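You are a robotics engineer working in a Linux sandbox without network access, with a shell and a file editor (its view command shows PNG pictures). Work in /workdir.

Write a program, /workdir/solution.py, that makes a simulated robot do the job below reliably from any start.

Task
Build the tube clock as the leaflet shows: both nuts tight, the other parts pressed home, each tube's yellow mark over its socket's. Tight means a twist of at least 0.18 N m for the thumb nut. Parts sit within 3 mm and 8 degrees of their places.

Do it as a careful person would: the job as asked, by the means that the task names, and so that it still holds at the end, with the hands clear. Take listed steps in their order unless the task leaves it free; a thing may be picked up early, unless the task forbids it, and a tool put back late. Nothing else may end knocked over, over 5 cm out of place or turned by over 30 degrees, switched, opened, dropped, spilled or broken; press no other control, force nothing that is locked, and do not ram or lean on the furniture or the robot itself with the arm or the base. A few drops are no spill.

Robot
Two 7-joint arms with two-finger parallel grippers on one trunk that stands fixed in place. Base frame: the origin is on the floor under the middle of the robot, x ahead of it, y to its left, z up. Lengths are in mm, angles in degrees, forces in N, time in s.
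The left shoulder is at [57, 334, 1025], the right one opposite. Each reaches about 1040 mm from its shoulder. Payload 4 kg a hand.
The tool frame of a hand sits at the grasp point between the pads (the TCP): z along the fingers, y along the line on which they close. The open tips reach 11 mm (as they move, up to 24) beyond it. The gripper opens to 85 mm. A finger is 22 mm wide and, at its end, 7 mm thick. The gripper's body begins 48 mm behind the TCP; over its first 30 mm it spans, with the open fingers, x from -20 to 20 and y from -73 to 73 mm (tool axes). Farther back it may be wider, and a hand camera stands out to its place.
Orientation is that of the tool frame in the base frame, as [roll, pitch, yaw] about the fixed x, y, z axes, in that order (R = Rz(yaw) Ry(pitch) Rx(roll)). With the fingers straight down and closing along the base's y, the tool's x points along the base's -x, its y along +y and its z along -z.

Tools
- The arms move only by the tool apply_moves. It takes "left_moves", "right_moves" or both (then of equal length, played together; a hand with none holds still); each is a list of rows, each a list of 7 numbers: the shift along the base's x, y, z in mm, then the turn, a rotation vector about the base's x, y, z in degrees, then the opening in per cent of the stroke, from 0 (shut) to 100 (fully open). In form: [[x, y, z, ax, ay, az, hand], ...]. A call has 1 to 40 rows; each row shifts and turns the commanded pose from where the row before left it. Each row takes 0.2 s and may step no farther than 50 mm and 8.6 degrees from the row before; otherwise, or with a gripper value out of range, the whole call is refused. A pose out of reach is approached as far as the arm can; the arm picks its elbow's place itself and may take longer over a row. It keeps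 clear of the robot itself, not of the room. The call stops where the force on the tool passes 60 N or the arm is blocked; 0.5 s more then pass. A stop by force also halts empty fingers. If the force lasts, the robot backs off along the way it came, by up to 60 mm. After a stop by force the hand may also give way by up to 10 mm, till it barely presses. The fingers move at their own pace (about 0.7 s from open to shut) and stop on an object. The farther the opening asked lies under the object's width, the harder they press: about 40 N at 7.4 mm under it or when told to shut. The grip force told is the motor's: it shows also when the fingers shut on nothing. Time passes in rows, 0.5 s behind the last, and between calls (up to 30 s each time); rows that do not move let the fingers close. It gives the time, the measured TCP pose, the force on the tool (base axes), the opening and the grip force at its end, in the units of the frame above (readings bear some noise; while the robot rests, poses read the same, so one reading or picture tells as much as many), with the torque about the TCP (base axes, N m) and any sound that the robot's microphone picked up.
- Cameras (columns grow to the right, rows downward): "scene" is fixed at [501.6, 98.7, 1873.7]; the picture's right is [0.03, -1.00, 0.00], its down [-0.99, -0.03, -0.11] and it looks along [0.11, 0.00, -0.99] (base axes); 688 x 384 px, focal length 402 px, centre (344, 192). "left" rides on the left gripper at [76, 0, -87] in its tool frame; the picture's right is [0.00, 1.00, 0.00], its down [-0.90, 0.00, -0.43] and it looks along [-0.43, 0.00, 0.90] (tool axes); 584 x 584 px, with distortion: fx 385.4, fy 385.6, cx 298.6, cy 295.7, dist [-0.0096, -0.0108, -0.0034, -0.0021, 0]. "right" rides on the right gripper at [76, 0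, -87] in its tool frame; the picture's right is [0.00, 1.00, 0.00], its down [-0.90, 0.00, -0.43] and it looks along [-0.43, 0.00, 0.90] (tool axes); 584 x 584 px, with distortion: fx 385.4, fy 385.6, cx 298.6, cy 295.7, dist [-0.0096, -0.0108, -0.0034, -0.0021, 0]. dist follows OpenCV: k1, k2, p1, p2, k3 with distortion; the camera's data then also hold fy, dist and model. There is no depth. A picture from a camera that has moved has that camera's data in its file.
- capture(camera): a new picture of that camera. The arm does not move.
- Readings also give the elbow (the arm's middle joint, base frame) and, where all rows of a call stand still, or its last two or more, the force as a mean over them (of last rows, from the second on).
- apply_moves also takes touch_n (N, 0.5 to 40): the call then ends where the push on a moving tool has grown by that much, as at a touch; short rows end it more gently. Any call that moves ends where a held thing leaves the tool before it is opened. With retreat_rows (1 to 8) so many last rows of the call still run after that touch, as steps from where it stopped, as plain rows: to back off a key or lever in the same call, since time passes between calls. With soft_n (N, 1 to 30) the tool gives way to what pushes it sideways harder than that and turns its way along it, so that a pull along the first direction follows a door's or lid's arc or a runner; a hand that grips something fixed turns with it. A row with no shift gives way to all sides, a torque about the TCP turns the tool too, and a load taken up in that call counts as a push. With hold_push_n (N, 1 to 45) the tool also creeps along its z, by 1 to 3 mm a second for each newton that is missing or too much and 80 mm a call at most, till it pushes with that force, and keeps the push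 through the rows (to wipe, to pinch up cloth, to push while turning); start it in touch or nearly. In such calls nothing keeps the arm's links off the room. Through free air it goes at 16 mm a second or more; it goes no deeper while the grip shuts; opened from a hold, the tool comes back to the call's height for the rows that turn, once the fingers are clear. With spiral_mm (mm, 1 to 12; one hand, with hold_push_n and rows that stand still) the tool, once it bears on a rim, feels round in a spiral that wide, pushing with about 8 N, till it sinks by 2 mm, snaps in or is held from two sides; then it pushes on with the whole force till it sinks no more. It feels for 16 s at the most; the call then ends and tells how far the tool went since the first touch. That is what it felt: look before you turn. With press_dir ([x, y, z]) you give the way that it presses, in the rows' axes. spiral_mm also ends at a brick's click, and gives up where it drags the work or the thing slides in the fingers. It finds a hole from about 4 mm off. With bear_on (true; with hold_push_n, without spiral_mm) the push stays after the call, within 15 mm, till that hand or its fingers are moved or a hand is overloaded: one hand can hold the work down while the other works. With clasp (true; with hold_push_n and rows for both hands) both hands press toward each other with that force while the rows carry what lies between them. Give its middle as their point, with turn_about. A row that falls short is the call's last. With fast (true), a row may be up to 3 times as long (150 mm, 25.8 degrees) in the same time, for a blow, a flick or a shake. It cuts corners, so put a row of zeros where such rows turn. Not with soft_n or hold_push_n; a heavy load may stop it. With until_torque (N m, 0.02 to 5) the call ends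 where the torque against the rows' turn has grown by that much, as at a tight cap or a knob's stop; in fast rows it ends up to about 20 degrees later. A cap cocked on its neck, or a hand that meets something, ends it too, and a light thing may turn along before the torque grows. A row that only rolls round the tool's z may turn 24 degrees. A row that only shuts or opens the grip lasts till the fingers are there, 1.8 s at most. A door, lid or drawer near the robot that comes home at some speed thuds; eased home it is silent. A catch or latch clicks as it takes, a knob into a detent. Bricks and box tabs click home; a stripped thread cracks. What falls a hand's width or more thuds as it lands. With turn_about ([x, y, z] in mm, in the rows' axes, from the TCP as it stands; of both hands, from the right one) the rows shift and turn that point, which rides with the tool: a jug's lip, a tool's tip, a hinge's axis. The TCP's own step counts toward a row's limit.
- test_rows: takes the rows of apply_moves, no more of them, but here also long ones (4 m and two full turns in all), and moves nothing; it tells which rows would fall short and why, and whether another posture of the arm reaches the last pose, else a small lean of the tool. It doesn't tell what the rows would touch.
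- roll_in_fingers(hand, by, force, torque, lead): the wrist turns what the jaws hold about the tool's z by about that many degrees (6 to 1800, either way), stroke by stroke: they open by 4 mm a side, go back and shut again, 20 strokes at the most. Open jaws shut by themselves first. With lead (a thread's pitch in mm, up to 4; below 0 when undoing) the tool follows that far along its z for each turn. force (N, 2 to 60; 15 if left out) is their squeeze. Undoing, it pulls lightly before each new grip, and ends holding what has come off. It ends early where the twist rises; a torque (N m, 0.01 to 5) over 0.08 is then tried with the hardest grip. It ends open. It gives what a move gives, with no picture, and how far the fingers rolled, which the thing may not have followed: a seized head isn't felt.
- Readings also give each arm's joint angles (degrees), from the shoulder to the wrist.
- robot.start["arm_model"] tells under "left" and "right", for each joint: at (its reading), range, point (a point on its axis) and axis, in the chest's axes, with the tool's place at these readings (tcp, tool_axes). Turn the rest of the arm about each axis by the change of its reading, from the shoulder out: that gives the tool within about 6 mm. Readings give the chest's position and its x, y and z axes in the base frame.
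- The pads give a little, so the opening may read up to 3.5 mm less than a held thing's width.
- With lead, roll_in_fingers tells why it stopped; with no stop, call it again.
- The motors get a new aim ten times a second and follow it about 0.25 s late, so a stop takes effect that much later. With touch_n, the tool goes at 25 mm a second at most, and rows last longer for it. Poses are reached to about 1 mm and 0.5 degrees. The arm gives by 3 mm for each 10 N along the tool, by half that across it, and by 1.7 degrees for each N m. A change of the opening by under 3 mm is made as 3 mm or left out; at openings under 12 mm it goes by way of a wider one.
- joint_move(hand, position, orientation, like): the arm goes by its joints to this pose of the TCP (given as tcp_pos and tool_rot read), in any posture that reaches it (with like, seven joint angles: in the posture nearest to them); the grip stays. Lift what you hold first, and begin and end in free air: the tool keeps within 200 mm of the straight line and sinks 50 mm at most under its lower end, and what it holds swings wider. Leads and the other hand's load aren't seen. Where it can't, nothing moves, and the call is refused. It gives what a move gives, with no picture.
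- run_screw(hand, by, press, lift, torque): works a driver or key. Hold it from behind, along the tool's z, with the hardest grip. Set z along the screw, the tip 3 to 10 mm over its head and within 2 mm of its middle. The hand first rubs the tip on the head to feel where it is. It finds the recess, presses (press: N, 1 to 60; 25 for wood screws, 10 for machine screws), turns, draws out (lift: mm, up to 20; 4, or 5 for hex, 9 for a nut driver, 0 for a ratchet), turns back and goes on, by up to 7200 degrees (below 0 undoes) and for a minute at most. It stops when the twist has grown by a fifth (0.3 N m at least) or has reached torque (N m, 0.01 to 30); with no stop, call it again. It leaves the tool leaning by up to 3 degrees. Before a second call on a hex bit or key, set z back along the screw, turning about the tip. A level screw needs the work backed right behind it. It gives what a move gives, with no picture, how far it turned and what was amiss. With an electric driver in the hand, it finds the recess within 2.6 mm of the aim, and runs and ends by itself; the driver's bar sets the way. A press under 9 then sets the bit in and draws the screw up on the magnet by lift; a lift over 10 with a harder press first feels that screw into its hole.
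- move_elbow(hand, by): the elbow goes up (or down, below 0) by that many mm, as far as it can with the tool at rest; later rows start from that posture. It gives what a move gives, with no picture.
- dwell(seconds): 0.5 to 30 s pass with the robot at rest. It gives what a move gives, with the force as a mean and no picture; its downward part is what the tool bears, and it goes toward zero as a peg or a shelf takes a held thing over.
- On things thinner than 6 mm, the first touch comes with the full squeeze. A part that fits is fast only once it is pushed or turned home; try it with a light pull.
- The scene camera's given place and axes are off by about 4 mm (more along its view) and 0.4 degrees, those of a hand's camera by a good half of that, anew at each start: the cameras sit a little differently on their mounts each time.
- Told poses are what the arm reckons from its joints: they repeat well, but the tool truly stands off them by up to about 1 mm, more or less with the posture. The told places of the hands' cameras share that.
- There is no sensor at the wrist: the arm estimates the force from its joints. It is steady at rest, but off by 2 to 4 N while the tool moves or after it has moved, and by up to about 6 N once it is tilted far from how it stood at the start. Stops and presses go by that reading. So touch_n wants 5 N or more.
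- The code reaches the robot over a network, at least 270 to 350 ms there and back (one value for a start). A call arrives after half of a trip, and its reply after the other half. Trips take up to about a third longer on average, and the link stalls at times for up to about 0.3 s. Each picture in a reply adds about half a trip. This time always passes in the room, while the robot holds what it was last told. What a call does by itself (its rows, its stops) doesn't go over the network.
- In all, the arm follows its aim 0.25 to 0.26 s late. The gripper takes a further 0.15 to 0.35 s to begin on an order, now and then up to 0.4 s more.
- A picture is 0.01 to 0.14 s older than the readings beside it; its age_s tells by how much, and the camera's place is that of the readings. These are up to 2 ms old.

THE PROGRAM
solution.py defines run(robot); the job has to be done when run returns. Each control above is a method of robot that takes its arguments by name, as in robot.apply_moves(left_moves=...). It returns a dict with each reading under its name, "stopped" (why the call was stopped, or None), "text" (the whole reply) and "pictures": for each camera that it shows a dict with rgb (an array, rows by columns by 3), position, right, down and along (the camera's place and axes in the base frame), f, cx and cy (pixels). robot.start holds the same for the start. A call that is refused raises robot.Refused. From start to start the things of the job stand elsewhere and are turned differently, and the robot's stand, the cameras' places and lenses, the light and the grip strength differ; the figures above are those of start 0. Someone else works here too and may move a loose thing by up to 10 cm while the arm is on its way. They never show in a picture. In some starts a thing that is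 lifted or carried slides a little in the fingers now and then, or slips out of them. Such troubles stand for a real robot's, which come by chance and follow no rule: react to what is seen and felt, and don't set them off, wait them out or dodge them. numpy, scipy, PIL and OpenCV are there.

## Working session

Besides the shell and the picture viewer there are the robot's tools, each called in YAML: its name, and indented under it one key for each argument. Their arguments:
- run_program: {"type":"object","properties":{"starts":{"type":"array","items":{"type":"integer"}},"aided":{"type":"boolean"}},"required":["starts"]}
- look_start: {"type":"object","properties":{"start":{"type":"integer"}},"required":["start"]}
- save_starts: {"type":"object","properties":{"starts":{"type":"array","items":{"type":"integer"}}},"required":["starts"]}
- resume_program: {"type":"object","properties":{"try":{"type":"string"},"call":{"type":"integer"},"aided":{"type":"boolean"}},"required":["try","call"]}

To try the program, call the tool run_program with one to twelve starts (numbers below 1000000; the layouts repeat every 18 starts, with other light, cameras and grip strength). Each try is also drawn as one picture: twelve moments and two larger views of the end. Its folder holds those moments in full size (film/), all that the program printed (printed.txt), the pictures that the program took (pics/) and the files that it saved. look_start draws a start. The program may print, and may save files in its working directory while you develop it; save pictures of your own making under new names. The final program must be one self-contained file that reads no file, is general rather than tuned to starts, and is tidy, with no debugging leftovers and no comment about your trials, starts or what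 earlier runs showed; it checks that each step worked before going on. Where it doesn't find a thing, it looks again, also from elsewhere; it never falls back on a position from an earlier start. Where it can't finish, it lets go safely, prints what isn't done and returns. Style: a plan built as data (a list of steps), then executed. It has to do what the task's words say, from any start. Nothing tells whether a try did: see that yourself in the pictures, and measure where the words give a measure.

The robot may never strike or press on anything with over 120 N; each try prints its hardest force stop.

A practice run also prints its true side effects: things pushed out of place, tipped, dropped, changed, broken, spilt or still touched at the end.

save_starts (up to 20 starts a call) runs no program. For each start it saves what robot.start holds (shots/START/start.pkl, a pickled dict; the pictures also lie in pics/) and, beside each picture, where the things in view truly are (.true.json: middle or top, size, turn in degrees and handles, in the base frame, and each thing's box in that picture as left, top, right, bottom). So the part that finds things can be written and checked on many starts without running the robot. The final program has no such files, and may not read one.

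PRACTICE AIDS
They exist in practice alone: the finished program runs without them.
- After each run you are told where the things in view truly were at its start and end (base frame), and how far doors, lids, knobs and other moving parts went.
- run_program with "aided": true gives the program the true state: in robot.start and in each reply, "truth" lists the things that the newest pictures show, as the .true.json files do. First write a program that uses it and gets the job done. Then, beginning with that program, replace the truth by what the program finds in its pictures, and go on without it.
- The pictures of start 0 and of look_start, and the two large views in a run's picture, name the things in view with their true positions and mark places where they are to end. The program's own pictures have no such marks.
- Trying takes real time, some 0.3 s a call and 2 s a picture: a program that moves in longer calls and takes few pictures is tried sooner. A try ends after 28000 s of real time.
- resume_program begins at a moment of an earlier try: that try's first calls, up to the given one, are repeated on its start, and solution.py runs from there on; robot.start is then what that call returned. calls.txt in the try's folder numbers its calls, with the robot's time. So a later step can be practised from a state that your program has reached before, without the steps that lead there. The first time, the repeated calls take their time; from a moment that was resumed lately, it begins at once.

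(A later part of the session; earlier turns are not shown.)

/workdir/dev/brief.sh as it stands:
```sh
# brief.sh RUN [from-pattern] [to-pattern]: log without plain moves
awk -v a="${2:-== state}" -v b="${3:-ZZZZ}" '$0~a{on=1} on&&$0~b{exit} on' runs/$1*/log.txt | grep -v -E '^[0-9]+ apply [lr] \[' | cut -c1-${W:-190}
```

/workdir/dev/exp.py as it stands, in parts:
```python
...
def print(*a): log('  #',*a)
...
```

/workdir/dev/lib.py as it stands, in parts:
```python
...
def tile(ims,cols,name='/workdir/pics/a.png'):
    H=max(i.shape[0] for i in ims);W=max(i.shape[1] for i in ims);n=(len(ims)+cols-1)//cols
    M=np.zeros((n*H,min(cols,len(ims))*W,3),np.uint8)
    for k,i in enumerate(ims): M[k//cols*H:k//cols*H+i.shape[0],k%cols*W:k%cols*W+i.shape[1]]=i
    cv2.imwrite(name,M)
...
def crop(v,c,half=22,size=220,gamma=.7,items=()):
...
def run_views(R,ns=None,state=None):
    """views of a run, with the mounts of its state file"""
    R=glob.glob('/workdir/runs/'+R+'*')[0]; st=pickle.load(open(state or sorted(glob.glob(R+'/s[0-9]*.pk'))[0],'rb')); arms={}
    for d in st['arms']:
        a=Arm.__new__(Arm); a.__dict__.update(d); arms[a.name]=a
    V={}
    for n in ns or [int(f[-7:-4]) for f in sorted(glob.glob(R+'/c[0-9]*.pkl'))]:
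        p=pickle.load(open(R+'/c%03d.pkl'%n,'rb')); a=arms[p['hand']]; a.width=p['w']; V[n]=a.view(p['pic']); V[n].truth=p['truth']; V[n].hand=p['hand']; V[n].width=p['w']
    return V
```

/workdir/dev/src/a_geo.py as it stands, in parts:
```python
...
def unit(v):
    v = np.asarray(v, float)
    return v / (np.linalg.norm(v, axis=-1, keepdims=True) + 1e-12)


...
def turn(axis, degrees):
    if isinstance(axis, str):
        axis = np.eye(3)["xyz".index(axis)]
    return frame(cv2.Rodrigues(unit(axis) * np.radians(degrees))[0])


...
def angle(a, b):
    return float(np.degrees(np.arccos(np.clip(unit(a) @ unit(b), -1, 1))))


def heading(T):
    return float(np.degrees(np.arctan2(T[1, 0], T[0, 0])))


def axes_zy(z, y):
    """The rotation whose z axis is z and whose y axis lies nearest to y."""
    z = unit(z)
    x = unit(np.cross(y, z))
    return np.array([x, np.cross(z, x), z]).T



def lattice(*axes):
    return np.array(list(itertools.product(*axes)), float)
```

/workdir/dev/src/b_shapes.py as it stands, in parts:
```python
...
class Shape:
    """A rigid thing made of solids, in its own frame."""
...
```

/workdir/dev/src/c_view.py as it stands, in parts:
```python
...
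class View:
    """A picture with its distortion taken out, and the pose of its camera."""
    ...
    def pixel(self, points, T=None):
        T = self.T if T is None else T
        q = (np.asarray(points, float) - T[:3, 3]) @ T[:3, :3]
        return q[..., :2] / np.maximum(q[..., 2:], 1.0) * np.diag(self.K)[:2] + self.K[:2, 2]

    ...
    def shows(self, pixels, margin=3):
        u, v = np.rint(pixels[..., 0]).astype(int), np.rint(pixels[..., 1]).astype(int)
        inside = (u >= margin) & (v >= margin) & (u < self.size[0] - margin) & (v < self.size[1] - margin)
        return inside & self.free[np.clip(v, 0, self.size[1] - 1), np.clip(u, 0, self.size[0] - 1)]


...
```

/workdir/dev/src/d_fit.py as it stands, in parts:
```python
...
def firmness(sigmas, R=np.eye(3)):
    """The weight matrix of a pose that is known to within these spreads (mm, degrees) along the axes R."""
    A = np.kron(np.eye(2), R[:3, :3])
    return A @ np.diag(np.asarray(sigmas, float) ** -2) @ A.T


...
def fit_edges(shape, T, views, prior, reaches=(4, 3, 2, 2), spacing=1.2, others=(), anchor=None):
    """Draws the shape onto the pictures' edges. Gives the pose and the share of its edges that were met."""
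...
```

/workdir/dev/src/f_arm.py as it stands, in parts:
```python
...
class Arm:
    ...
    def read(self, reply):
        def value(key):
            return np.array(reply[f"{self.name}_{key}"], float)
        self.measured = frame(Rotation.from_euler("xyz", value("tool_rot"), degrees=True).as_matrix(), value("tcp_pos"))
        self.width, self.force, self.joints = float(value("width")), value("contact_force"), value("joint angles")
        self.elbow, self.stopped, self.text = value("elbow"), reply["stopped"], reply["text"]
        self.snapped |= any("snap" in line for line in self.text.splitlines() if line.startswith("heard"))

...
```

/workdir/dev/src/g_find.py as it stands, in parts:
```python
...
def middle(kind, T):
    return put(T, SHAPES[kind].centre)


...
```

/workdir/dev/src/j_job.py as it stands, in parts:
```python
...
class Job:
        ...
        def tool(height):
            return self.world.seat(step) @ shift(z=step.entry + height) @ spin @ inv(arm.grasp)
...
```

```bash
cd /workdir; W=150 bash dev/brief.sh 017_start2 'state [0-9]+ tube 1' "doesn't go in" | grep -v pick
```

```text
== state 235 tube 1
  locate 237 tube 8 [-0.5  0.9 -2.4 -3.9  6.4 -2.1] 0.85 err [-1.2  0.2  0. ] tilt 70/65 0s
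  locate 239 tube 8 [ 0.3  0.3  0.2  1.1 10.2 -5.1] 0.75 err [-1.2  0.1 -0.7] tilt 70/66 0s
241 apply l touch_n=8 [593.0, 545.3, 778.2] F [0.5, -0.8, -0.6] M [0.41, 0.13, 0.13] w 36.4 0 J [21, 73, -29, 61, -47] t 854
  grasp 244 [ 1.  -0.1 -3.2  1.8  3.8  0.5] 0.4 err [-1.   0.2  0.4] tilt 70/70
  move pass
  grasp 246 [-0.1  0.  -0.   0.2  0.5  0.2] 0.58 err [-0.7  0.4 -0.7] tilt 35/35
250 apply r touch_n=8 [571.8, -65.2, 882.2] F [-1.2, -4.3, 4.0] M [0.18, -0.18, -0.19] w 34.3 0 J [8, 80, -58, 74, -71] t 874
  grasp 255 [-0.2 -0.  -1.8 -0.8  0.1 -2.9] 0.7 err [ 0.6 -1.   0.5] tilt 35/35
  move seat
  grasp 258 [ 0.  -0.2 -0.1 -0.2 -0.1 -1.5] 0.57 err [-1.2 -0.3  1.5] tilt 0/0
  base 258 [ 0.8 -0.2  0.4 -0.1] 0.69 [663.2 100.3 762.3] []
  grasp 260 [-0.  -0.  -0.1 -0.4 -0.1 -1.7] 0.62 err [-1.2  0.4  1.3] tilt 0/0
  base 260 [ 0.2  0.2 -0.   0. ] 0.68 [663.4 100.5 762.3] []
  grasp 262 [ 0.  -0.  -0.1 -0.3 -0.1 -1.5] 0.58 err [-1.   0.5  1.6] tilt 0/0
  base 262 [-0.1 -0.1 -0.   0. ] 0.7 [663.3 100.3 762.3] []
263 apply r touch_n=7 [627.6, 202.4, 854.7] F [0.1, -2.0, 1.4] M [0.25, 0.17, 0.13] w 18.4 42 J [-14, 18, 23, 79, 137] t 904
    > stopped in row 12 (right hand): TOUCH
  # touch [-0.2  0.1  8.5 -0.  -0.1  0.1]
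264 apply r hold_push_n=10 press_dir=[0, 0, -1] spiral_mm=3 [625.8, 199.7, 854.4] F [1.3, -2.2, 10.1] M [0.18, 0.03, -0.03] w 18.4 42 J [-13, 22, 23, 
    > the right tool went since the first touch: [-1.6, -2.5, -0.1]
  # spiral [-1.3 -2.7  8.3 -0.1 -0.9 -0.1]
  grasp 267 [-0.  -0.1 -0.2  0.2 -0.1  0.1] 0.62 err [-0.6 -0.2  1. ] tilt 0/0
  base 267 [-0.1 -0.2 -0.   0. ] 0.73 [663.3 100.2 762.3] []
  grasp 269 [ 0.   0.  -0.  -0.  -0.   0.2] 0.6 err [-1.   0.3  1.8] tilt 0/0
  base 269 [ 0.1  0.2 -0.  -0. ] 0.71 [663.4 100.4 762.2] []
270 apply r touch_n=7 [628.2, 202.2, 854.6] F [-0.5, -0.4, 1.1] M [0.24, 0.3, -0.18] w 18.4 42 J [-13, 20, 22, 78, 137] t 931
    > stopped in row 12 (right hand): TOUCH
  # touch [ 0.3  0.3  8.6  0.4 -0.2  0.2]
271 apply r hold_push_n=10 press_dir=[0, 0, -1] spiral_mm=3 [622.0, 207.5, 854.5] F [-0.5, -4.2, 5.4] M [0.71, 0.26, 0.06] w 18.4 42 J [-13, 19, 22, 7
    > the right tool went since the first touch: [-5.9, 5.3, 0.0]
  # spiral [-6.   5.6  8.5  0.4 -0.1  0.2]
  grasp 274 [ 0.  -0.1 -0.1  0.3  0.1  0.4] 0.62 err [-1.5 -0.4  1. ] tilt 1/1
  base 274 [-0.2 -0.   0.   0. ] 0.73 [663.1 100.3 762.3] []
  grasp 276 [ 0.1  0.  -0.  -0.2  0.  -0.7] 0.64 err [-1.7 -0.4  1.6] tilt 0/0
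  base 276 [ 0. -0.  0. -0.] 0.7 [663.2 100.3 762.3] []
277 apply r touch_n=7 [627.6, 202.5, 854.5] F [-1.3, -3.5, 0.9] M [0.5, 0.06, 0.03] w 18.4 42 J [-13, 18, 22, 79, 138] t 950
    > stopped in row 11 (right hand): TOUCH
  # touch [-0.2  0.1  8.6 -0.2 -0.1  0.4]
278 apply r hold_push_n=10 press_dir=[0, 0, -1] spiral_mm=3 [622.6, 211.0, 854.4] F [-4.0, -0.1, 9.3] M [0.49, 0.25, 0.04] w 18.4 42 J [-13, 19, 22, 7
    > the right tool went since the first touch: [-4.7, 8.2, 0.0]
  # spiral [-5.   9.5  8.5  0.8 -0.3  0.1]
```

```bash
cd /workdir; free -m | head -2; cat > dev/t_spin.py <<'E'
exec(open('/workdir/dev/lib.py').read())
def notes(R):
    out=[]
    with open(R+'/notes.pk','rb') as f:
        while True:
            try: out.append(pickle.load(f))
            except EOFError: return out
if __name__=='__main__':
  for R in sorted(glob.glob('runs/017_start*')):
    if not os.path.exists(R+'/notes.pk'): continue
    s=''
    for n,what,*a in notes(R):
        if what=='grasp' and a[0]=='tube':
            p=pickle.load(open(R+'/c%03d.pkl'%n,'rb')); v=View(p['pic']); T=v.told@inv(MOUNT)@a[2]; c=middle('tube',T)
            ts=[t for t in p['truth'] if 'tube' in t['name']]
            if not ts or T[2,2]<0.99: continue
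            t=min(ts,key=lambda t:np.linalg.norm(t['centre']-c))
            if np.linalg.norm(t['centre']-c)<12: s+=' %d:%.0f'%(n,(heading(T)-t['yaw']+180)%360-180)
    print(R[-7:],s[:420])
E
python dev/t_spin.py
```

```text
               total        used        free      shared  buff/cache   available
Mem:            3984         360        3005          13         850        3624
_start0  287:-0 289:-0 291:-0 319:-4 321:-4 350:-3 352:-1 354:-1 382:-3 384:-1 386:-1
_start1  240:3 242:4 244:4 273:-23 275:-23 280:-26 282:-30 284:-29 289:-32 291:-34 293:-36 295:-37 324:-47 326:-44 328:-45 333:-48 335:-46 337:-45 342:-48 344:-46 346:-47 351:-48 353:-49 358:-54 360:-57 362:-62 364:-63 370:-66 372:-66 399:-71 401:-75 403:-75 408:-80 410:-80 415:-84 417:-90 419:-96 421:-99 451:-109 453:-108 458:-112 460:-111 467:-115 469:-118 471:-125
start11  286:0 288:0
start12  320:-0 322:1 324:-0 352:1 354:-1 382:2 384:3 412:2 414:3 443:2 445:2 473:3 475:5 477:5
start16  298:-0 300:-1 328:-85 330:-89 332:-90 334:-86 340:-85 342:-93 344:-100 346:-98 352:-103 354:-103 356:-108 358:-103 366:-110 368:-110 373:-119 375:-114 377:-112 379:-113 384:-119 386:-121 388:-120 393:-115 395:-113 397:-116 399:-118 404:-114 406:-116 408:-115 410:-109 416:-104 418:-106 420:-115 422:-110 428:-111 430:-118 432:-131 434:-122 440:-125 442:-124 449:-130 451:-130 480:-131 482:-134 484:-135 486:-137 523:-99
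_start2  258:-111 260:-109 262:-108 267:-108 269:-108 274:-108 276:-108 281:-108 283:-109 288:-110 290:-111 295:-111 297:-110 302:-113 304:-113 309:-117 311:-117 316:-116 318:-117 323:-111 325:-110 327:-108 329:-109 334:-113 336:-109 338:-107 340:-106 345:-107 347:-108 352:-111 354:-109 356:-106 358:-104 364:-103 366:-103 371:-102 373:-102 378:-101 380:-102 385:-97 387:-94 389:-95
_start4 
_start5  290:-0 292:-1 331:-42 333:-42 339:-46 341:-42 343:-41 348:-41 350:-41 378:-53 380:-52 385:-56 387:-55 392:-56 394:-53 396:-51 398:-48 404:-40 406:-41 411:-40 413:-42 415:-44 420:-39 422:-39 449:-26 451:-27 456:-24 458:-27 460:-28 465:-28 467:-27 472:-19 474:-13 476:-11 481:-0 483:1 485:1 487:0 493:-0 495:0 497:-0 499:-0
_start7 
_start9  285:0 287:0 327:-0 329:-2 331:-2 358:-4 360:-6 362:-7 367:-7 369:-8 371:-7 376:-6 378:-8 380:-9 385:-9 387:-9 392:-8 394:-9 399:-9 401:-8 406:-8 408:-8 413:-10 415:-9 420:-11 422:-9 424:-9 429:-9 431:-8 436:-9 438:-7 440:-6 442:-6 516:-90 518:-89 523:-86 525:-89 527:-91 532:-87 534:-84 536:-83 538:-83 567:-72 569:-76 571:-78 573:-80 578:-77 580:-79 585:-73 587:-65 589:-72 591:-76 597:-75 599:-79 601:-78 606:-74 608:
```

```bash
cd /workdir; cat >> dev/lib.py <<'E'
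def notes(R):
    out=[]; R=glob.glob('/workdir/runs/'+R)[0]
    with open(R+'/notes.pk','rb') as f:
        while True:
            try: out.append(pickle.load(f))
            except EOFError: return out
def label(im,t): cv2.putText(im,str(t),(3,13),0,0.45,(0,255,255)); return im
E
cat > dev/t_spin2.py <<'E'
exec(open('/workdir/dev/lib.py').read())
ims=[]
for r,last in ((2,258),(1,273),(16,328),(5,331),(9,358),(9,516)):
    R='017_start%d'%r; N=[x for x in notes(R) if x[0]<=last and x[1] in('grasp','locate') and x[2]=='tube'][-6:]
    V=run_views(R+'/',[x[0] for x in N])
    for x in N:
        v=V[x[0]]; T=x[4] if x[1]=='locate' else v.tool@x[4]
        ims.append(label(crop(v,put(T,(0,0,14)),22,250,0.6,[(SHAPES['tube'],T)])[::-1,::-1].copy(),'%d %d %s'%(r,x[0],x[1])))
tile(ims,6)
E
sed -i "s#R=glob.glob('/workdir/runs/'+R+'\*')\[0\]; st=#R=glob.glob('/workdir/runs/'+R+('' if R[-1]=='/' else '*'))[0]; st=#" dev/lib.py; python dev/t_spin2.py
```

```text
(no output)
```

View /workdir/pics/a.png

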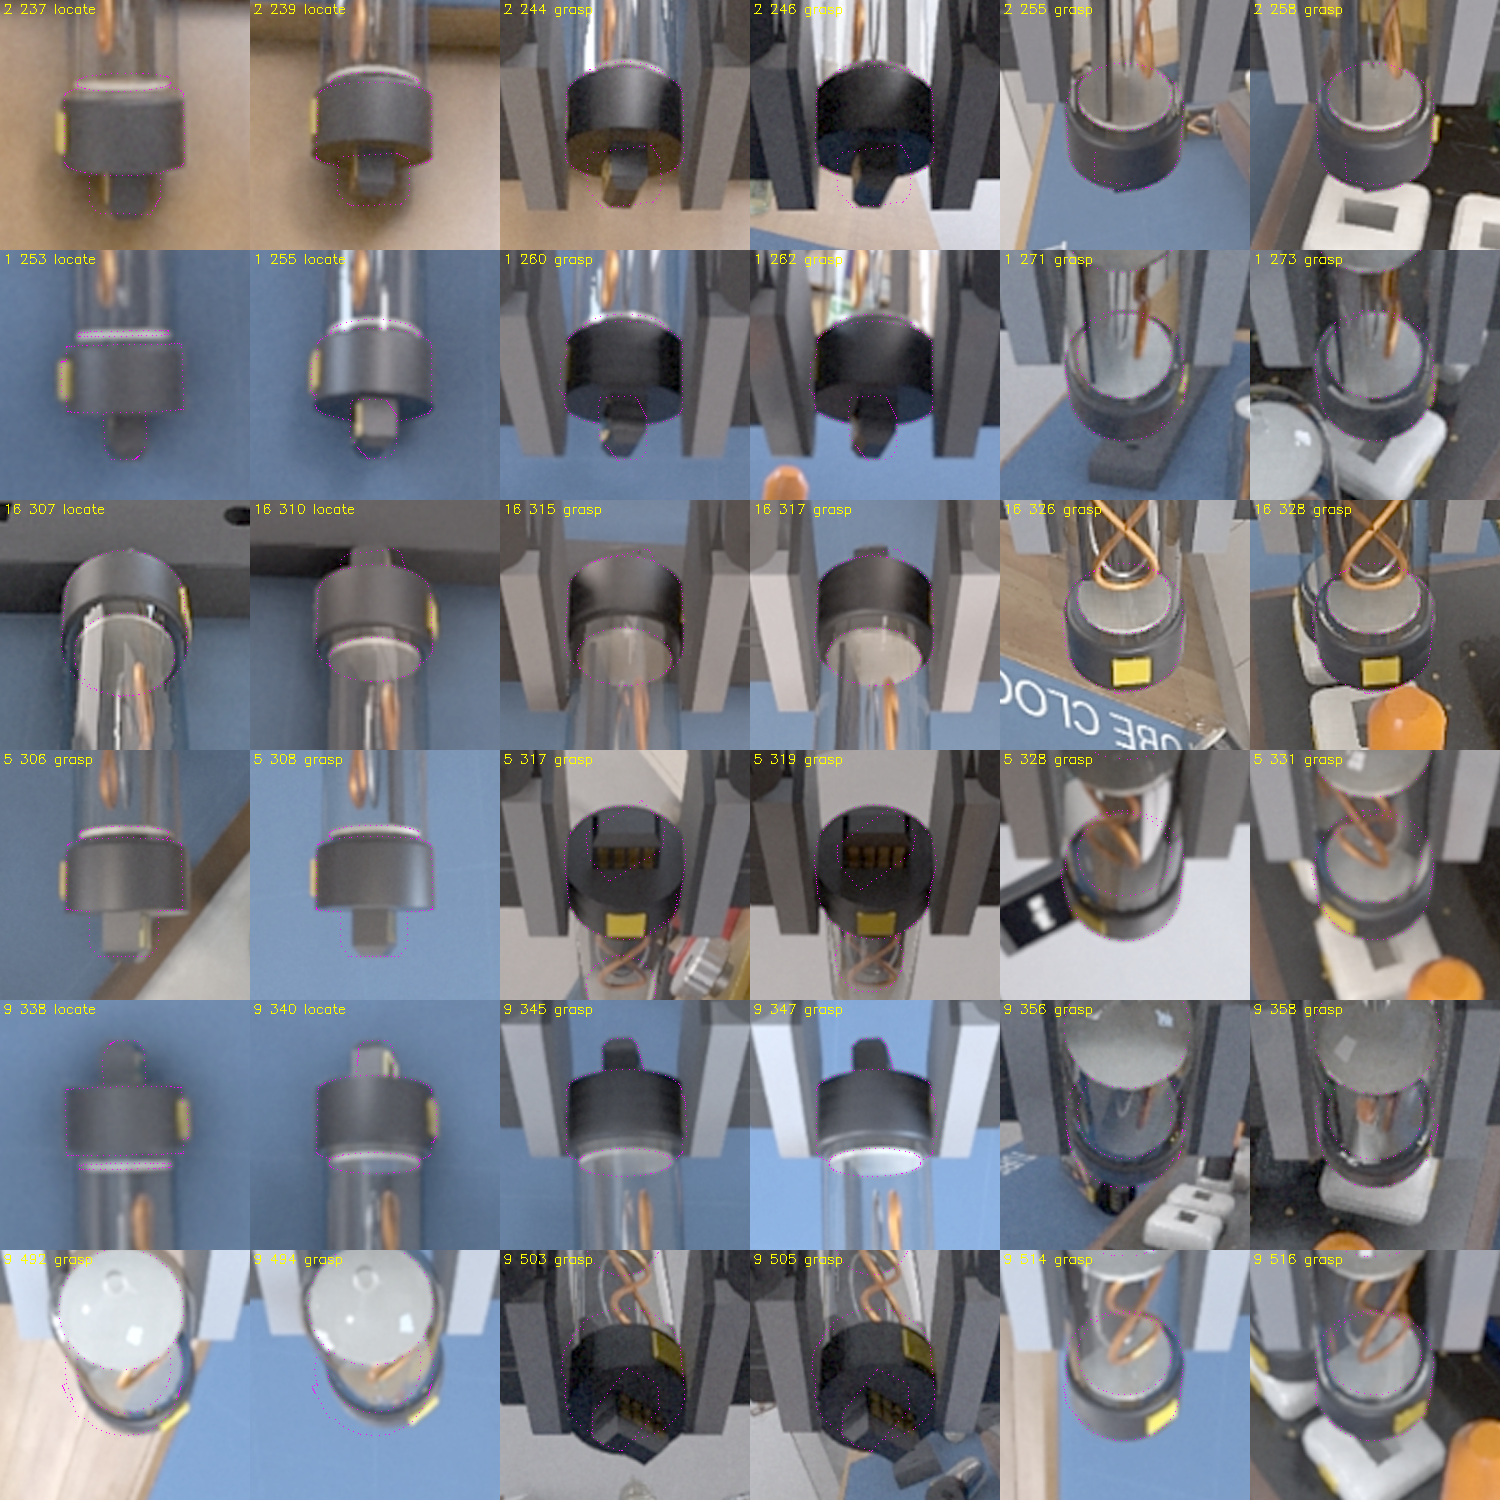

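```bash
cd /workdir; cat > dev/t_spin3.py <<'E'
exec(open('/workdir/dev/lib.py').read())
TUBE=SHAPES['tube']; BARE=Shape([s for s in TUBE.solids[1:] if s.colour!='yellow'])
def mark_scores(T,views,spins):
    face=lattice(np.arange(-2.8,2.9,0.4),(-10.55,-10.2),np.arange(10.7,16.4,0.4)); total=np.zeros(len(spins))
    for view in views:
        eye=put(inv(T),view.eye); scale=(np.linalg.norm(eye)/view.K[0,0])**2
        for k,spin in enumerate(spins):
            p=put(turn('z',spin),face); ray=unit(eye-p)[:,:2]; flat=unit(ray)
            # hidden behind the collar?
            along=(p[:,:2]*flat).sum(1); off=np.abs(p[:,0]*flat[:,1]-p[:,1]*flat[:,0])
            seen=(along>0)|(off>10.1)
            uv=np.unique(np.rint(view.pixel(put(T,p[seen]))).astype(int),axis=0); uv=uv[view.shows(uv)]
            total[k]+=EVIDENCE[NAMES.index('yellow')][view.colours[uv[:,1],uv[:,0]]].sum()*scale
    return total
if __name__=='__main__':
  rows=[]
  for r in (0,1,2,5,9,11,12,16):
    R='017_start%d'%r; N=[x for x in notes(R) if x[1]=='grasp' and x[2]=='tube']; last=-99; keep=[]
    for x in N:
        if x[0]-last>12: keep.append(x); last=x[0]
        elif len(keep) and x[0]-last in(2,3) and 0: keep.append(x)
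    V=run_views(R+'/',[x[0] for x in N]); cnt=0; lastg=None
    for x in N:
        v=V[x[0]]; T=v.tool@x[4]; c=middle('tube',T); ts=[t for t in v.truth if 'tube' in t['name']]
        if not ts or T[2,2]<0.99: continue
        t=min(ts,key=lambda t:np.linalg.norm(t['centre']-c))
        if np.linalg.norm(t['centre']-c)>6 or t['tilt']>5: continue
        if lastg and x[0]-lastg<25 and cnt>=2: continue
        cnt=cnt+1 if lastg and x[0]-lastg<25 else 1; lastg=x[0]
        sight=axes_zy(c-v.eye,v.tool[:3,1])
        T,_=fit_edges(BARE,T,[v],firmness([2,.5,.3,.5,.5,.3],sight),(4,3,2,2),0.7)
        spins=np.arange(-180,180,2.); s=mark_scores(T,[v],spins); k=s.argmax(); T1=T@turn('z',spins[k])
        spin=np.outer(*[np.r_[0,0,0,T[:3,2]]]*2)
        T2,met=fit_edges(TUBE,T1,[v],np.linalg.inv(np.linalg.inv(firmness([2,.5,.3,.5,.5,.3],sight))+16*spin),(3,2,2,2),0.5)
        e=lambda T:(heading(T)-t['yaw']+180)%360-180
        eye=put(inv(T@turn('z',-e(T))),v.eye)-(0,0,13.5)
        print(r,x[0],'az %4.0f el %2.0f'%(np.degrees(np.arctan2(eye[0],-eye[1])),angle(eye,UP)),'s %5.1f e1 %4.0f e2 %5.1f'%(s[k],e(T1),e(T2)),end=' | ' if len(rows)%2==0 else '\n'); rows.append(1)
E
time python dev/t_spin3.py
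```

```text
0 287 az   10 el 30 s  19.5 e1   -0 e2  -0.0 | 0 289 az   11 el 28 s  18.5 e1   -0 e2  -0.9
0 319 az  -73 el 18 s   0.0 e1   30 e2  32.2 | 0 321 az  -73 el 18 s   0.0 e1   26 e2  25.4
0 350 az  -60 el 31 s  10.1 e1   -5 e2  -4.6 | 0 352 az  -60 el 31 s   9.2 e1   -1 e2  -0.2
0 382 az  -61 el 28 s   9.8 e1   -1 e2  -1.2 | 0 384 az  -60 el 28 s   8.6 e1   -1 e2  -1.7
1 240 az  -45 el 26 s  12.4 e1   -1 e2   0.5 | 1 242 az  -46 el 26 s  12.3 e1   -3 e2  -4.5
1 273 az  -78 el 28 s   2.6 e1   -1 e2  -4.0 | 1 275 az  -79 el 28 s   0.0 e1  157 e2 158.8
1 324 az  -97 el 29 s   0.1 e1    1 e2   0.5 | 1 326 az  -97 el 29 s   0.1 e1    6 e2   2.2
1 351 az  -98 el 25 s   0.0 e1  132 e2 133.1 | 1 353 az  -98 el 25 s   0.0 e1  131 e2 130.5
1 399 az -128 el 27 s   0.0 e1  109 e2 110.3 | 1 401 az -128 el 27 s   0.0 e1  105 e2 105.7
1 451 az -161 el 30 s   0.0 e1   71 e2  71.4 | 1 453 az -161 el 30 s   0.0 e1   72 e2  71.5
2 258 az -102 el 44 s   4.9 e1   -1 e2   0.3 | 2 260 az -101 el 44 s   4.8 e1   -1 e2   0.6
2 288 az -102 el 44 s   4.7 e1   -4 e2  -0.8 | 2 290 az -102 el 43 s   4.8 e1   -5 e2  -3.3
2 316 az -101 el 44 s   4.7 e1   -4 e2  -2.3 | 2 318 az -101 el 44 s   4.9 e1   -5 e2  -3.1
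2 345 az -100 el 45 s   4.8 e1   -3 e2  -0.8 | 2 347 az -101 el 45 s   4.8 e1   -2 e2  -0.5
2 373 az -101 el 45 s   4.6 e1   -4 e2  -1.7 | 2 378 az -101 el 45 s   4.7 e1   -1 e2  -0.2
5 290 az    3 el 29 s  20.3 e1    2 e2  -0.5 | 5 292 az    3 el 29 s  20.2 e1   -1 e2  -0.9
5 333 az   38 el 23 s  13.5 e1    2 e2  -1.6 | 5 339 az   31 el 20 s  12.1 e1    2 e2   0.6
5 378 az   11 el 29 s  20.1 e1    3 e2   0.0 | 5 380 az   11 el 29 s  20.5 e1    2 e2   0.3
5 406 az    8 el 28 s  20.3 e1   -1 e2  -0.8 | 5 411 az    8 el 28 s  20.6 e1    2 e2   0.3
5 449 az   25 el 29 s  19.6 e1    0 e2   0.1 | 5 451 az   24 el 29 s  19.3 e1    1 e2  -0.1
5 476 az   25 el 29 s  19.9 e1    3 e2   0.6 | 5 481 az   26 el 29 s  19.0 e1    4 e2  -0.1
9 285 az   -1 el 54 s  28.4 e1    2 e2   0.4 | 9 287 az   -2 el 54 s  30.9 e1    2 e2   0.0
9 327 az   60 el 28 s  10.5 e1    4 e2   5.1 | 9 329 az   60 el 28 s  10.1 e1    4 e2   4.3
9 358 az  -75 el 15 s   0.0 e1  176 e2 174.7 | 9 360 az  -75 el 15 s   0.0 e1  174 e2 173.1
9 385 az  -75 el 15 s   0.0 e1  171 e2 172.5 | 9 387 az  -75 el 15 s   0.0 e1  171 e2 172.7
9 413 az  -76 el 16 s   0.0 e1  170 e2 171.0 | 9 415 az  -76 el 15 s   0.0 e1  171 e2 171.8
9 440 az  -76 el 16 s   0.0 e1  174 e2 174.2 | 9 442 az  -76 el 16 s   0.0 e1  174 e2 174.7
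9 516 az  -38 el 30 s  15.7 e1   -4 e2  -0.9 | 9 518 az  -38 el 30 s  15.7 e1   -3 e2   0.1
9 567 az  -25 el 30 s  19.5 e1   -2 e2  -0.2 | 9 569 az  -25 el 30 s  19.8 e1   -2 e2  -0.6
9 597 az  -26 el 29 s  18.6 e1   -1 e2  -0.3 | 9 599 az  -26 el 29 s  18.2 e1   -3 e2  -0.5
9 624 az  -27 el 28 s  17.9 e1   -3 e2  -0.9 | 9 626 az  -26 el 28 s  18.6 e1   -1 e2  -0.1
9 676 az    6 el 29 s  20.4 e1    1 e2   0.0 | 9 678 az    6 el 29 s  20.5 e1   -1 e2  -0.3
11 286 az    3 el 43 s  26.7 e1   -2 e2   0.5 | 11 288 az    3 el 43 s  27.4 e1   -2 e2   0.0
12 320 az   -1 el 30 s  19.3 e1   -0 e2  -0.7 | 12 322 az   -0 el 29 s  19.4 e1    1 e2   0.3
12 352 az  -74 el 18 s   0.0 e1   29 e2  29.9 | 12 354 az  -75 el 18 s   0.0 e1   29 e2  29.8
12 382 az  -58 el 28 s  10.8 e1    0 e2  -0.7 | 12 384 az  -58 el 28 s  10.6 e1    1 e2   3.0
12 412 az  -61 el 28 s  10.4 e1   -0 e2   0.3 | 12 414 az  -60 el 28 s  10.2 e1   -1 e2   1.8
12 443 az  -60 el 43 s  15.1 e1    0 e2   2.5 | 12 445 az  -61 el 43 s  13.6 e1   -0 e2   1.5
12 473 az  -59 el 30 s   9.0 e1   -1 e2  -2.0 | 12 475 az  -59 el 30 s   9.1 e1   -1 e2   1.7
16 298 az    2 el 41 s  24.7 e1   -3 e2  -0.7 | 16 300 az    1 el 41 s  25.6 e1   -3 e2  -1.2
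16 328 az   -5 el 41 s  25.6 e1    1 e2   0.4 | 16 330 az   -5 el 41 s   0.0 e1  118 e2 118.5
16 356 az  -20 el 41 s   0.0 e1  102 e2 100.9 | 16 358 az  -20 el 41 s   0.0 e1  103 e2 101.9
16 384 az  -31 el 54 s   0.0 e1   93 e2  92.4 | 16 386 az  -31 el 57 s   0.0 e1   91 e2  91.3
16 416 az  -31 el 67 s   0.0 e1   92 e2  95.6 | 16 418 az  -31 el 67 s   0.0 e1   92 e2  96.7
16 449 az  -41 el 78 s   0.0 e1   82 e2  85.2 | 16 451 az  -41 el 78 s   6.5 e1   20 e2  13.3
16 480 az  160 el 19 s   0.0 e1  -83 e2 -82.8 | 16 482 az  160 el 19 s   0.0 e1  -88 e2 -87.6
16 523 az -159 el 31 s   0.0 e1   81 e2  79.7 | 16 525 az -158 el 31 s   0.0 e1   81 e2  81.0
16 581 az  -80 el 29 s   0.0 e1  154 e2 151.9 | 16 583 az  -79 el 29 s   0.0 e1  155 e2 153.1
16 608 az  -79 el 26 s   0.0 e1  155 e2 155.5 | 16 614 az  -80 el 24 s   0.0 e1  155 e2 155.9
16 644 az  -80 el 28 s   0.0 e1  154 e2 153.8 | 16 646 az  -80 el 28 s   0.0 e1  155 e2 155.3
16 674 az  -79 el 22 s   0.0 e1  143 e2 143.4 | 16 676 az  -78 el 22 s   0.0 e1  144 e2 145.7
real	0m28.159s
user	0m28.477s
sys	0m1.860s
```

```bash
cd /workdir && ls && ls dev dev/src && wc -l dev/src/*
```

```text
dev
pics
runs
shots
solution.py
start0
states
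dev:
__pycache__
all.sh
ba.py
brief.sh
exp.py
lib.py
m.py
show.py
src
src_old1
t_base1.py
t_base2.py
t_base3.py
t_base4.py
t_spin.py
t_spin2.py
t_spin3.py
test_find.py
test_route.py
test_stock.py
troubles.sh
view_fail.py
x.py

dev/src:
0_head.py
a_geo.py
b_shapes.py
c_view.py
d_fit.py
d_look.py
e_kit.py
f_arm.py
g_find.py
h_plan.py
h_steps.py
i_world.py
j_job.py
   11 dev/src/0_head.py
   69 dev/src/a_geo.py
   91 dev/src/b_shapes.py
   79 dev/src/c_view.py
  100 dev/src/d_fit.py
  150 dev/src/d_look.py
   85 dev/src/e_kit.py
  154 dev/src/f_arm.py
  181 dev/src/g_find.py
  278 dev/src/h_plan.py
   12 dev/src/h_steps.py
  108 dev/src/i_world.py
  362 dev/src/j_job.py
 1680 total
```

```bash
cd /workdir && cat dev/src/0_head.py dev/src/a_geo.py dev/src/b_shapes.py dev/src/c_view.py
```

```text
import collections
import copy
import functools
import itertools

import cv2
import numpy as np
from scipy import ndimage
from scipy.spatial import ConvexHull
from scipy.spatial.transform import Rotation

# ---------------------------------------------------------------- poses

UP = np.array([0.0, 0.0, 1.0])


def unit(v):
    v = np.asarray(v, float)
    return v / (np.linalg.norm(v, axis=-1, keepdims=True) + 1e-12)


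def frame(R=None, p=(0, 0, 0)):
    T = np.eye(4)
    if R is not None:
        T[:3, :3] = R
    T[:3, 3] = p
    return T


def shift(x=0.0, y=0.0, z=0.0):
    return frame(None, (x, y, z))


def turn(axis, degrees):
    if isinstance(axis, str):
        axis = np.eye(3)["xyz".index(axis)]
    return frame(cv2.Rodrigues(unit(axis) * np.radians(degrees))[0])


def inv(T):
    return frame(T[:3, :3].T, -T[:3, :3].T @ T[:3, 3])


def put(T, points):
    return np.asarray(points, float) @ T[:3, :3].T + T[:3, 3]


def rotvec(R):
    return Rotation.from_matrix(R[:3, :3]).as_rotvec(degrees=True)


def nudged(T, step):
    """T shifted by step[:3] (mm) and turned about its own origin by step[3:] (degrees)."""
    R = cv2.Rodrigues(np.radians(np.asarray(step[3:], float)))[0]
    return frame(R @ T[:3, :3], T[:3, 3] + step[:3])


def gap(A, B):
    """The step that takes pose A to pose B."""
    return np.r_[B[:3, 3] - A[:3, 3], rotvec(B[:3, :3] @ A[:3, :3].T)]


def angle(a, b):
    return float(np.degrees(np.arccos(np.clip(unit(a) @ unit(b), -1, 1))))


def heading(T):
    return float(np.degrees(np.arctan2(T[1, 0], T[0, 0])))


def axes_zy(z, y):
    """The rotation whose z axis is z and whose y axis lies nearest to y."""
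    z = unit(z)
    x = unit(np.cross(y, z))
    return np.array([x, np.cross(z, x), z]).T



def lattice(*axes):
    return np.array(list(itertools.product(*axes)), float)
# ---------------------------------------------------------------- shapes

SEE_THROUGH = ("clear", "smoke")


class Solid:
    """A convex piece of a part, with its colour; 'edges' tells whether its outline is crisp."""

    def __init__(self, points, colour, edges=True):
        points = np.asarray(points, float)
        hull = ConvexHull(points)
        self.colour, self.points = colour, points[hull.vertices]
        self.planes = hull.equations[np.unique(hull.equations.round(4) + 0.0, axis=0, return_index=True)[1]]
        self.triangles, self.facing = points[hull.simplices], hull.equations[:, :3]
        self.centre = (self.points.min(0) + self.points.max(0)) / 2
        self.radius = np.linalg.norm(self.points - self.centre, axis=1).max()
        self.edges = [np.r_[points[np.delete(corners, k)].ravel(), self.facing[i], self.facing[j]]
                      for i, corners in enumerate(hull.simplices) for k, j in enumerate(hull.neighbors[i])
                      if edges and i < j and self.facing[i] @ self.facing[j] < 0.9995]

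    def moved(self, T, edges):
        return Solid(put(T, self.points), self.colour, edges and bool(self.edges))

    def entry(self, origins, directions):
        """For each ray, the multiple of its direction at which it enters the solid (inf if never)."""
        height = origins @ self.planes[:, :3].T + self.planes[:, 3]
        rate = directions @ self.planes[:, :3].T
        t = -height / np.where(np.abs(rate) < 1e-9, 1e-9, rate)
        enter = np.where(rate <= -1e-9, t, -np.inf).max(1)
        leave = np.where(rate > -1e-9, t, np.inf).min(1)
        return np.where((enter < leave) & (leave > 0), enter, np.inf)

    def distance(self, points):
        return (points @ self.planes[:, :3].T + self.planes[:, 3]).max(1)


def box(x, y, z, colour, edges=True):
    """Each of x, y and z is a (from, to) pair, or a half width about zero."""
    spans = [(-s, s) if np.isscalar(s) else s for s in (x, y, z)]
    return Solid(list(itertools.product(*spans)), colour, edges)


def lathe(profile, colour, at=(0, 0), sides=24, edges=True, phase=0.0):
    """A round piece about an upright axis; profile is a list of (radius, z)."""
    a = np.radians(phase) + np.arange(sides) * 2 * np.pi / sides
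    rings = [np.c_[at[0] + r * np.cos(a), at[1] + r * np.sin(a), np.full(sides, z)] for r, z in profile]
    return Solid(np.vstack(rings), colour, edges)


class Shape:
    """A rigid thing made of solids, in its own frame."""

    def __init__(self, solids):
        self.solids = solids
        self.opaque = [s for s in solids if s.colour not in SEE_THROUGH]
        self.corners = np.vstack([s.points for s in solids])
        self.hull = self.corners[np.unique((lattice(*[(-1, -0.4, 0.4, 1)] * 3) @ self.corners.T).argmax(1))]
        self.centre = (self.corners.min(0) + self.corners.max(0)) / 2
        self.radius = np.linalg.norm(self.corners - self.centre, axis=1).max()
        self.edges = np.array([e for s in solids for e in s.edges]).reshape(-1, 4, 3)

    def blocks(self, points, eye):
        """Which of the points this shape hides from the eye."""
        rays = eye - points
        reach = np.linalg.norm(rays, axis=1)
        rays = rays / reach[:, None]
        origins, hidden = points + 0.15 * rays, np.zeros(len(points), bool)
        for solid in self.opaque:
            near = np.flatnonzero(~hidden & (np.linalg.norm(np.cross(solid.centre - origins, rays), axis=1)
                                             < solid.radius))
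            if len(near):
                hidden[near] = solid.entry(origins[near], rays[near]) < reach[near]
        return hidden

    def outline(self, eye, spacing):
        """Points on the solids' outlines as far as they show from the eye, and the outlines' directions."""
        a, b, n0, n1 = self.edges.transpose(1, 0, 2)
        sight = unit(eye - (a + b) / 2)
        shown = (n0 * sight).sum(1) * (n1 * sight).sum(1) < 0
        a, b = a[shown], b[shown]
        ends = np.cumsum(np.linalg.norm(b - a, axis=1))
        marks = np.arange(spacing / 2, ends[-1], spacing)
        k = np.searchsorted(ends, marks)
        along = unit(b - a)[k]
        points = b[k] - along * (ends[k] - marks)[:, None]
        seen = ~self.blocks(points + 0.03 * unit(n0 + n1)[shown][k], eye)
        return points[seen], along[seen]

    def distance(self, points):
        return np.min([s.distance(points) for s in self.solids], axis=0)

# ---------------------------------------------------------------- pictures

class View:
    """A picture with its distortion taken out, and the pose of its camera."""

    def __init__(self, picture, pose=None):
        self.K = np.array([[picture["f"], 0, picture["cx"]],
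                           [0, picture.get("fy", picture["f"]), picture["cy"]], [0, 0, 1.0]])
        self.rgb = np.ascontiguousarray(picture["rgb"])
        self.size = self.rgb.shape[1::-1]
        if picture.get("dist") is not None:
            maps = cv2.initUndistortRectifyMap(self.K, np.array(picture["dist"], float), None, self.K,
                                               self.size, cv2.CV_32FC1)
            self.rgb = cv2.remap(self.rgb, *maps, cv2.INTER_CUBIC, borderMode=cv2.BORDER_REPLICATE)
        u, _, vt = np.linalg.svd(np.array([picture["right"], picture["down"], picture["along"]]).T)
        self.told = frame(u @ vt, picture["position"])
        self.T = self.told if pose is None else pose
        self.free = np.ones(self.rgb.shape[:2], bool)
        self.smooth = cv2.GaussianBlur(self.rgb.astype(np.float32), (0, 0), 0.6)

    @property
    def eye(self):
        return self.T[:3, 3]

    def pixel(self, points, T=None):
        T = self.T if T is None else T
        q = (np.asarray(points, float) - T[:3, 3]) @ T[:3, :3]
        return q[..., :2] / np.maximum(q[..., 2:], 1.0) * np.diag(self.K)[:2] + self.K[:2, 2]

    def rays(self, pixels):
        q = (np.asarray(pixels, float) - self.K[:2, 2]) / np.diag(self.K)[:2]
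        return unit(np.concatenate([q, np.ones(q.shape[:-1] + (1,))], -1) @ self.T[:3, :3].T)

    def on_level(self, pixels, z):
        d = self.rays(pixels)
        return self.eye + d * ((z - self.eye[2]) / np.minimum(d[..., 2:], -1e-3))

    def covered(self, shape, T):
        """The pixels that this shape takes up."""
        mask = np.zeros(self.size[::-1], np.uint8)
        for solid in shape.solids:
            points = put(T, solid.points)
            if ((points - self.eye) @ self.T[:3, 2]).min() > 3:
                cv2.fillConvexPoly(mask, cv2.convexHull(np.rint(self.pixel(points)).astype(np.int32)), 1)
        return mask > 0

    def shows(self, pixels, margin=3):
        u, v = np.rint(pixels[..., 0]).astype(int), np.rint(pixels[..., 1]).astype(int)
        inside = (u >= margin) & (v >= margin) & (u < self.size[0] - margin) & (v < self.size[1] - margin)
        return inside & self.free[np.clip(v, 0, self.size[1] - 1), np.clip(u, 0, self.size[0] - 1)]


def sample(image, pixels):
    """The image's values at a two-dimensional array of pixels."""
    return cv2.remap(image, pixels.astype(np.float32), None, cv2.INTER_LINEAR, borderMode=cv2.BORDER_REPLICATE)


def edge_matches(view, points, along, reach):
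    """Near each projected edge point, the picture's own edge: its pixel, the normal and a weight."""
    uv = view.pixel(points)
    tangent = view.pixel(points + 0.5 * along) - uv
    keep = view.shows(uv, reach + 2) & (np.linalg.norm(tangent, axis=1) > 0.1)
    points, uv, tangent = points[keep], uv[keep], unit(tangent[keep])
    if not len(uv):
        return points, uv, uv, np.zeros(0)
    normal = tangent[:, ::-1] * [1, -1]
    steps = np.arange(-reach - 1, reach + 1.01, 0.5)
    across = uv[:, None] + steps[:, None] * normal[:, None]
    profile = sum(sample(view.smooth, across + s * tangent[:, None]) for s in (-1.2, 0, 1.2)) / 3
    slope = np.linalg.norm(profile[:, 2:] - profile[:, :-2], axis=2)
    inner, steps = slope[:, 1:-1], steps[2:-2]
    peak = (inner >= slope[:, :-2]) & (inner > slope[:, 2:])
    merit = peak * np.sqrt(inner) * np.exp(-0.5 * (steps / (0.7 * reach)) ** 2)
    k, n = merit.argmax(1), np.arange(len(uv))
    a, b, c = slope[n, k], slope[n, k + 1], slope[n, k + 2]
    offset = steps[k] + 0.25 * np.clip((a - c) / np.minimum(a - 2 * b + c, -1e-6), -2, 2)
    weight = np.clip((b - 4) / 16, 0, 1) * peak[n, k]
    return points, uv + offset[:, None] * normal, normal, weight
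```

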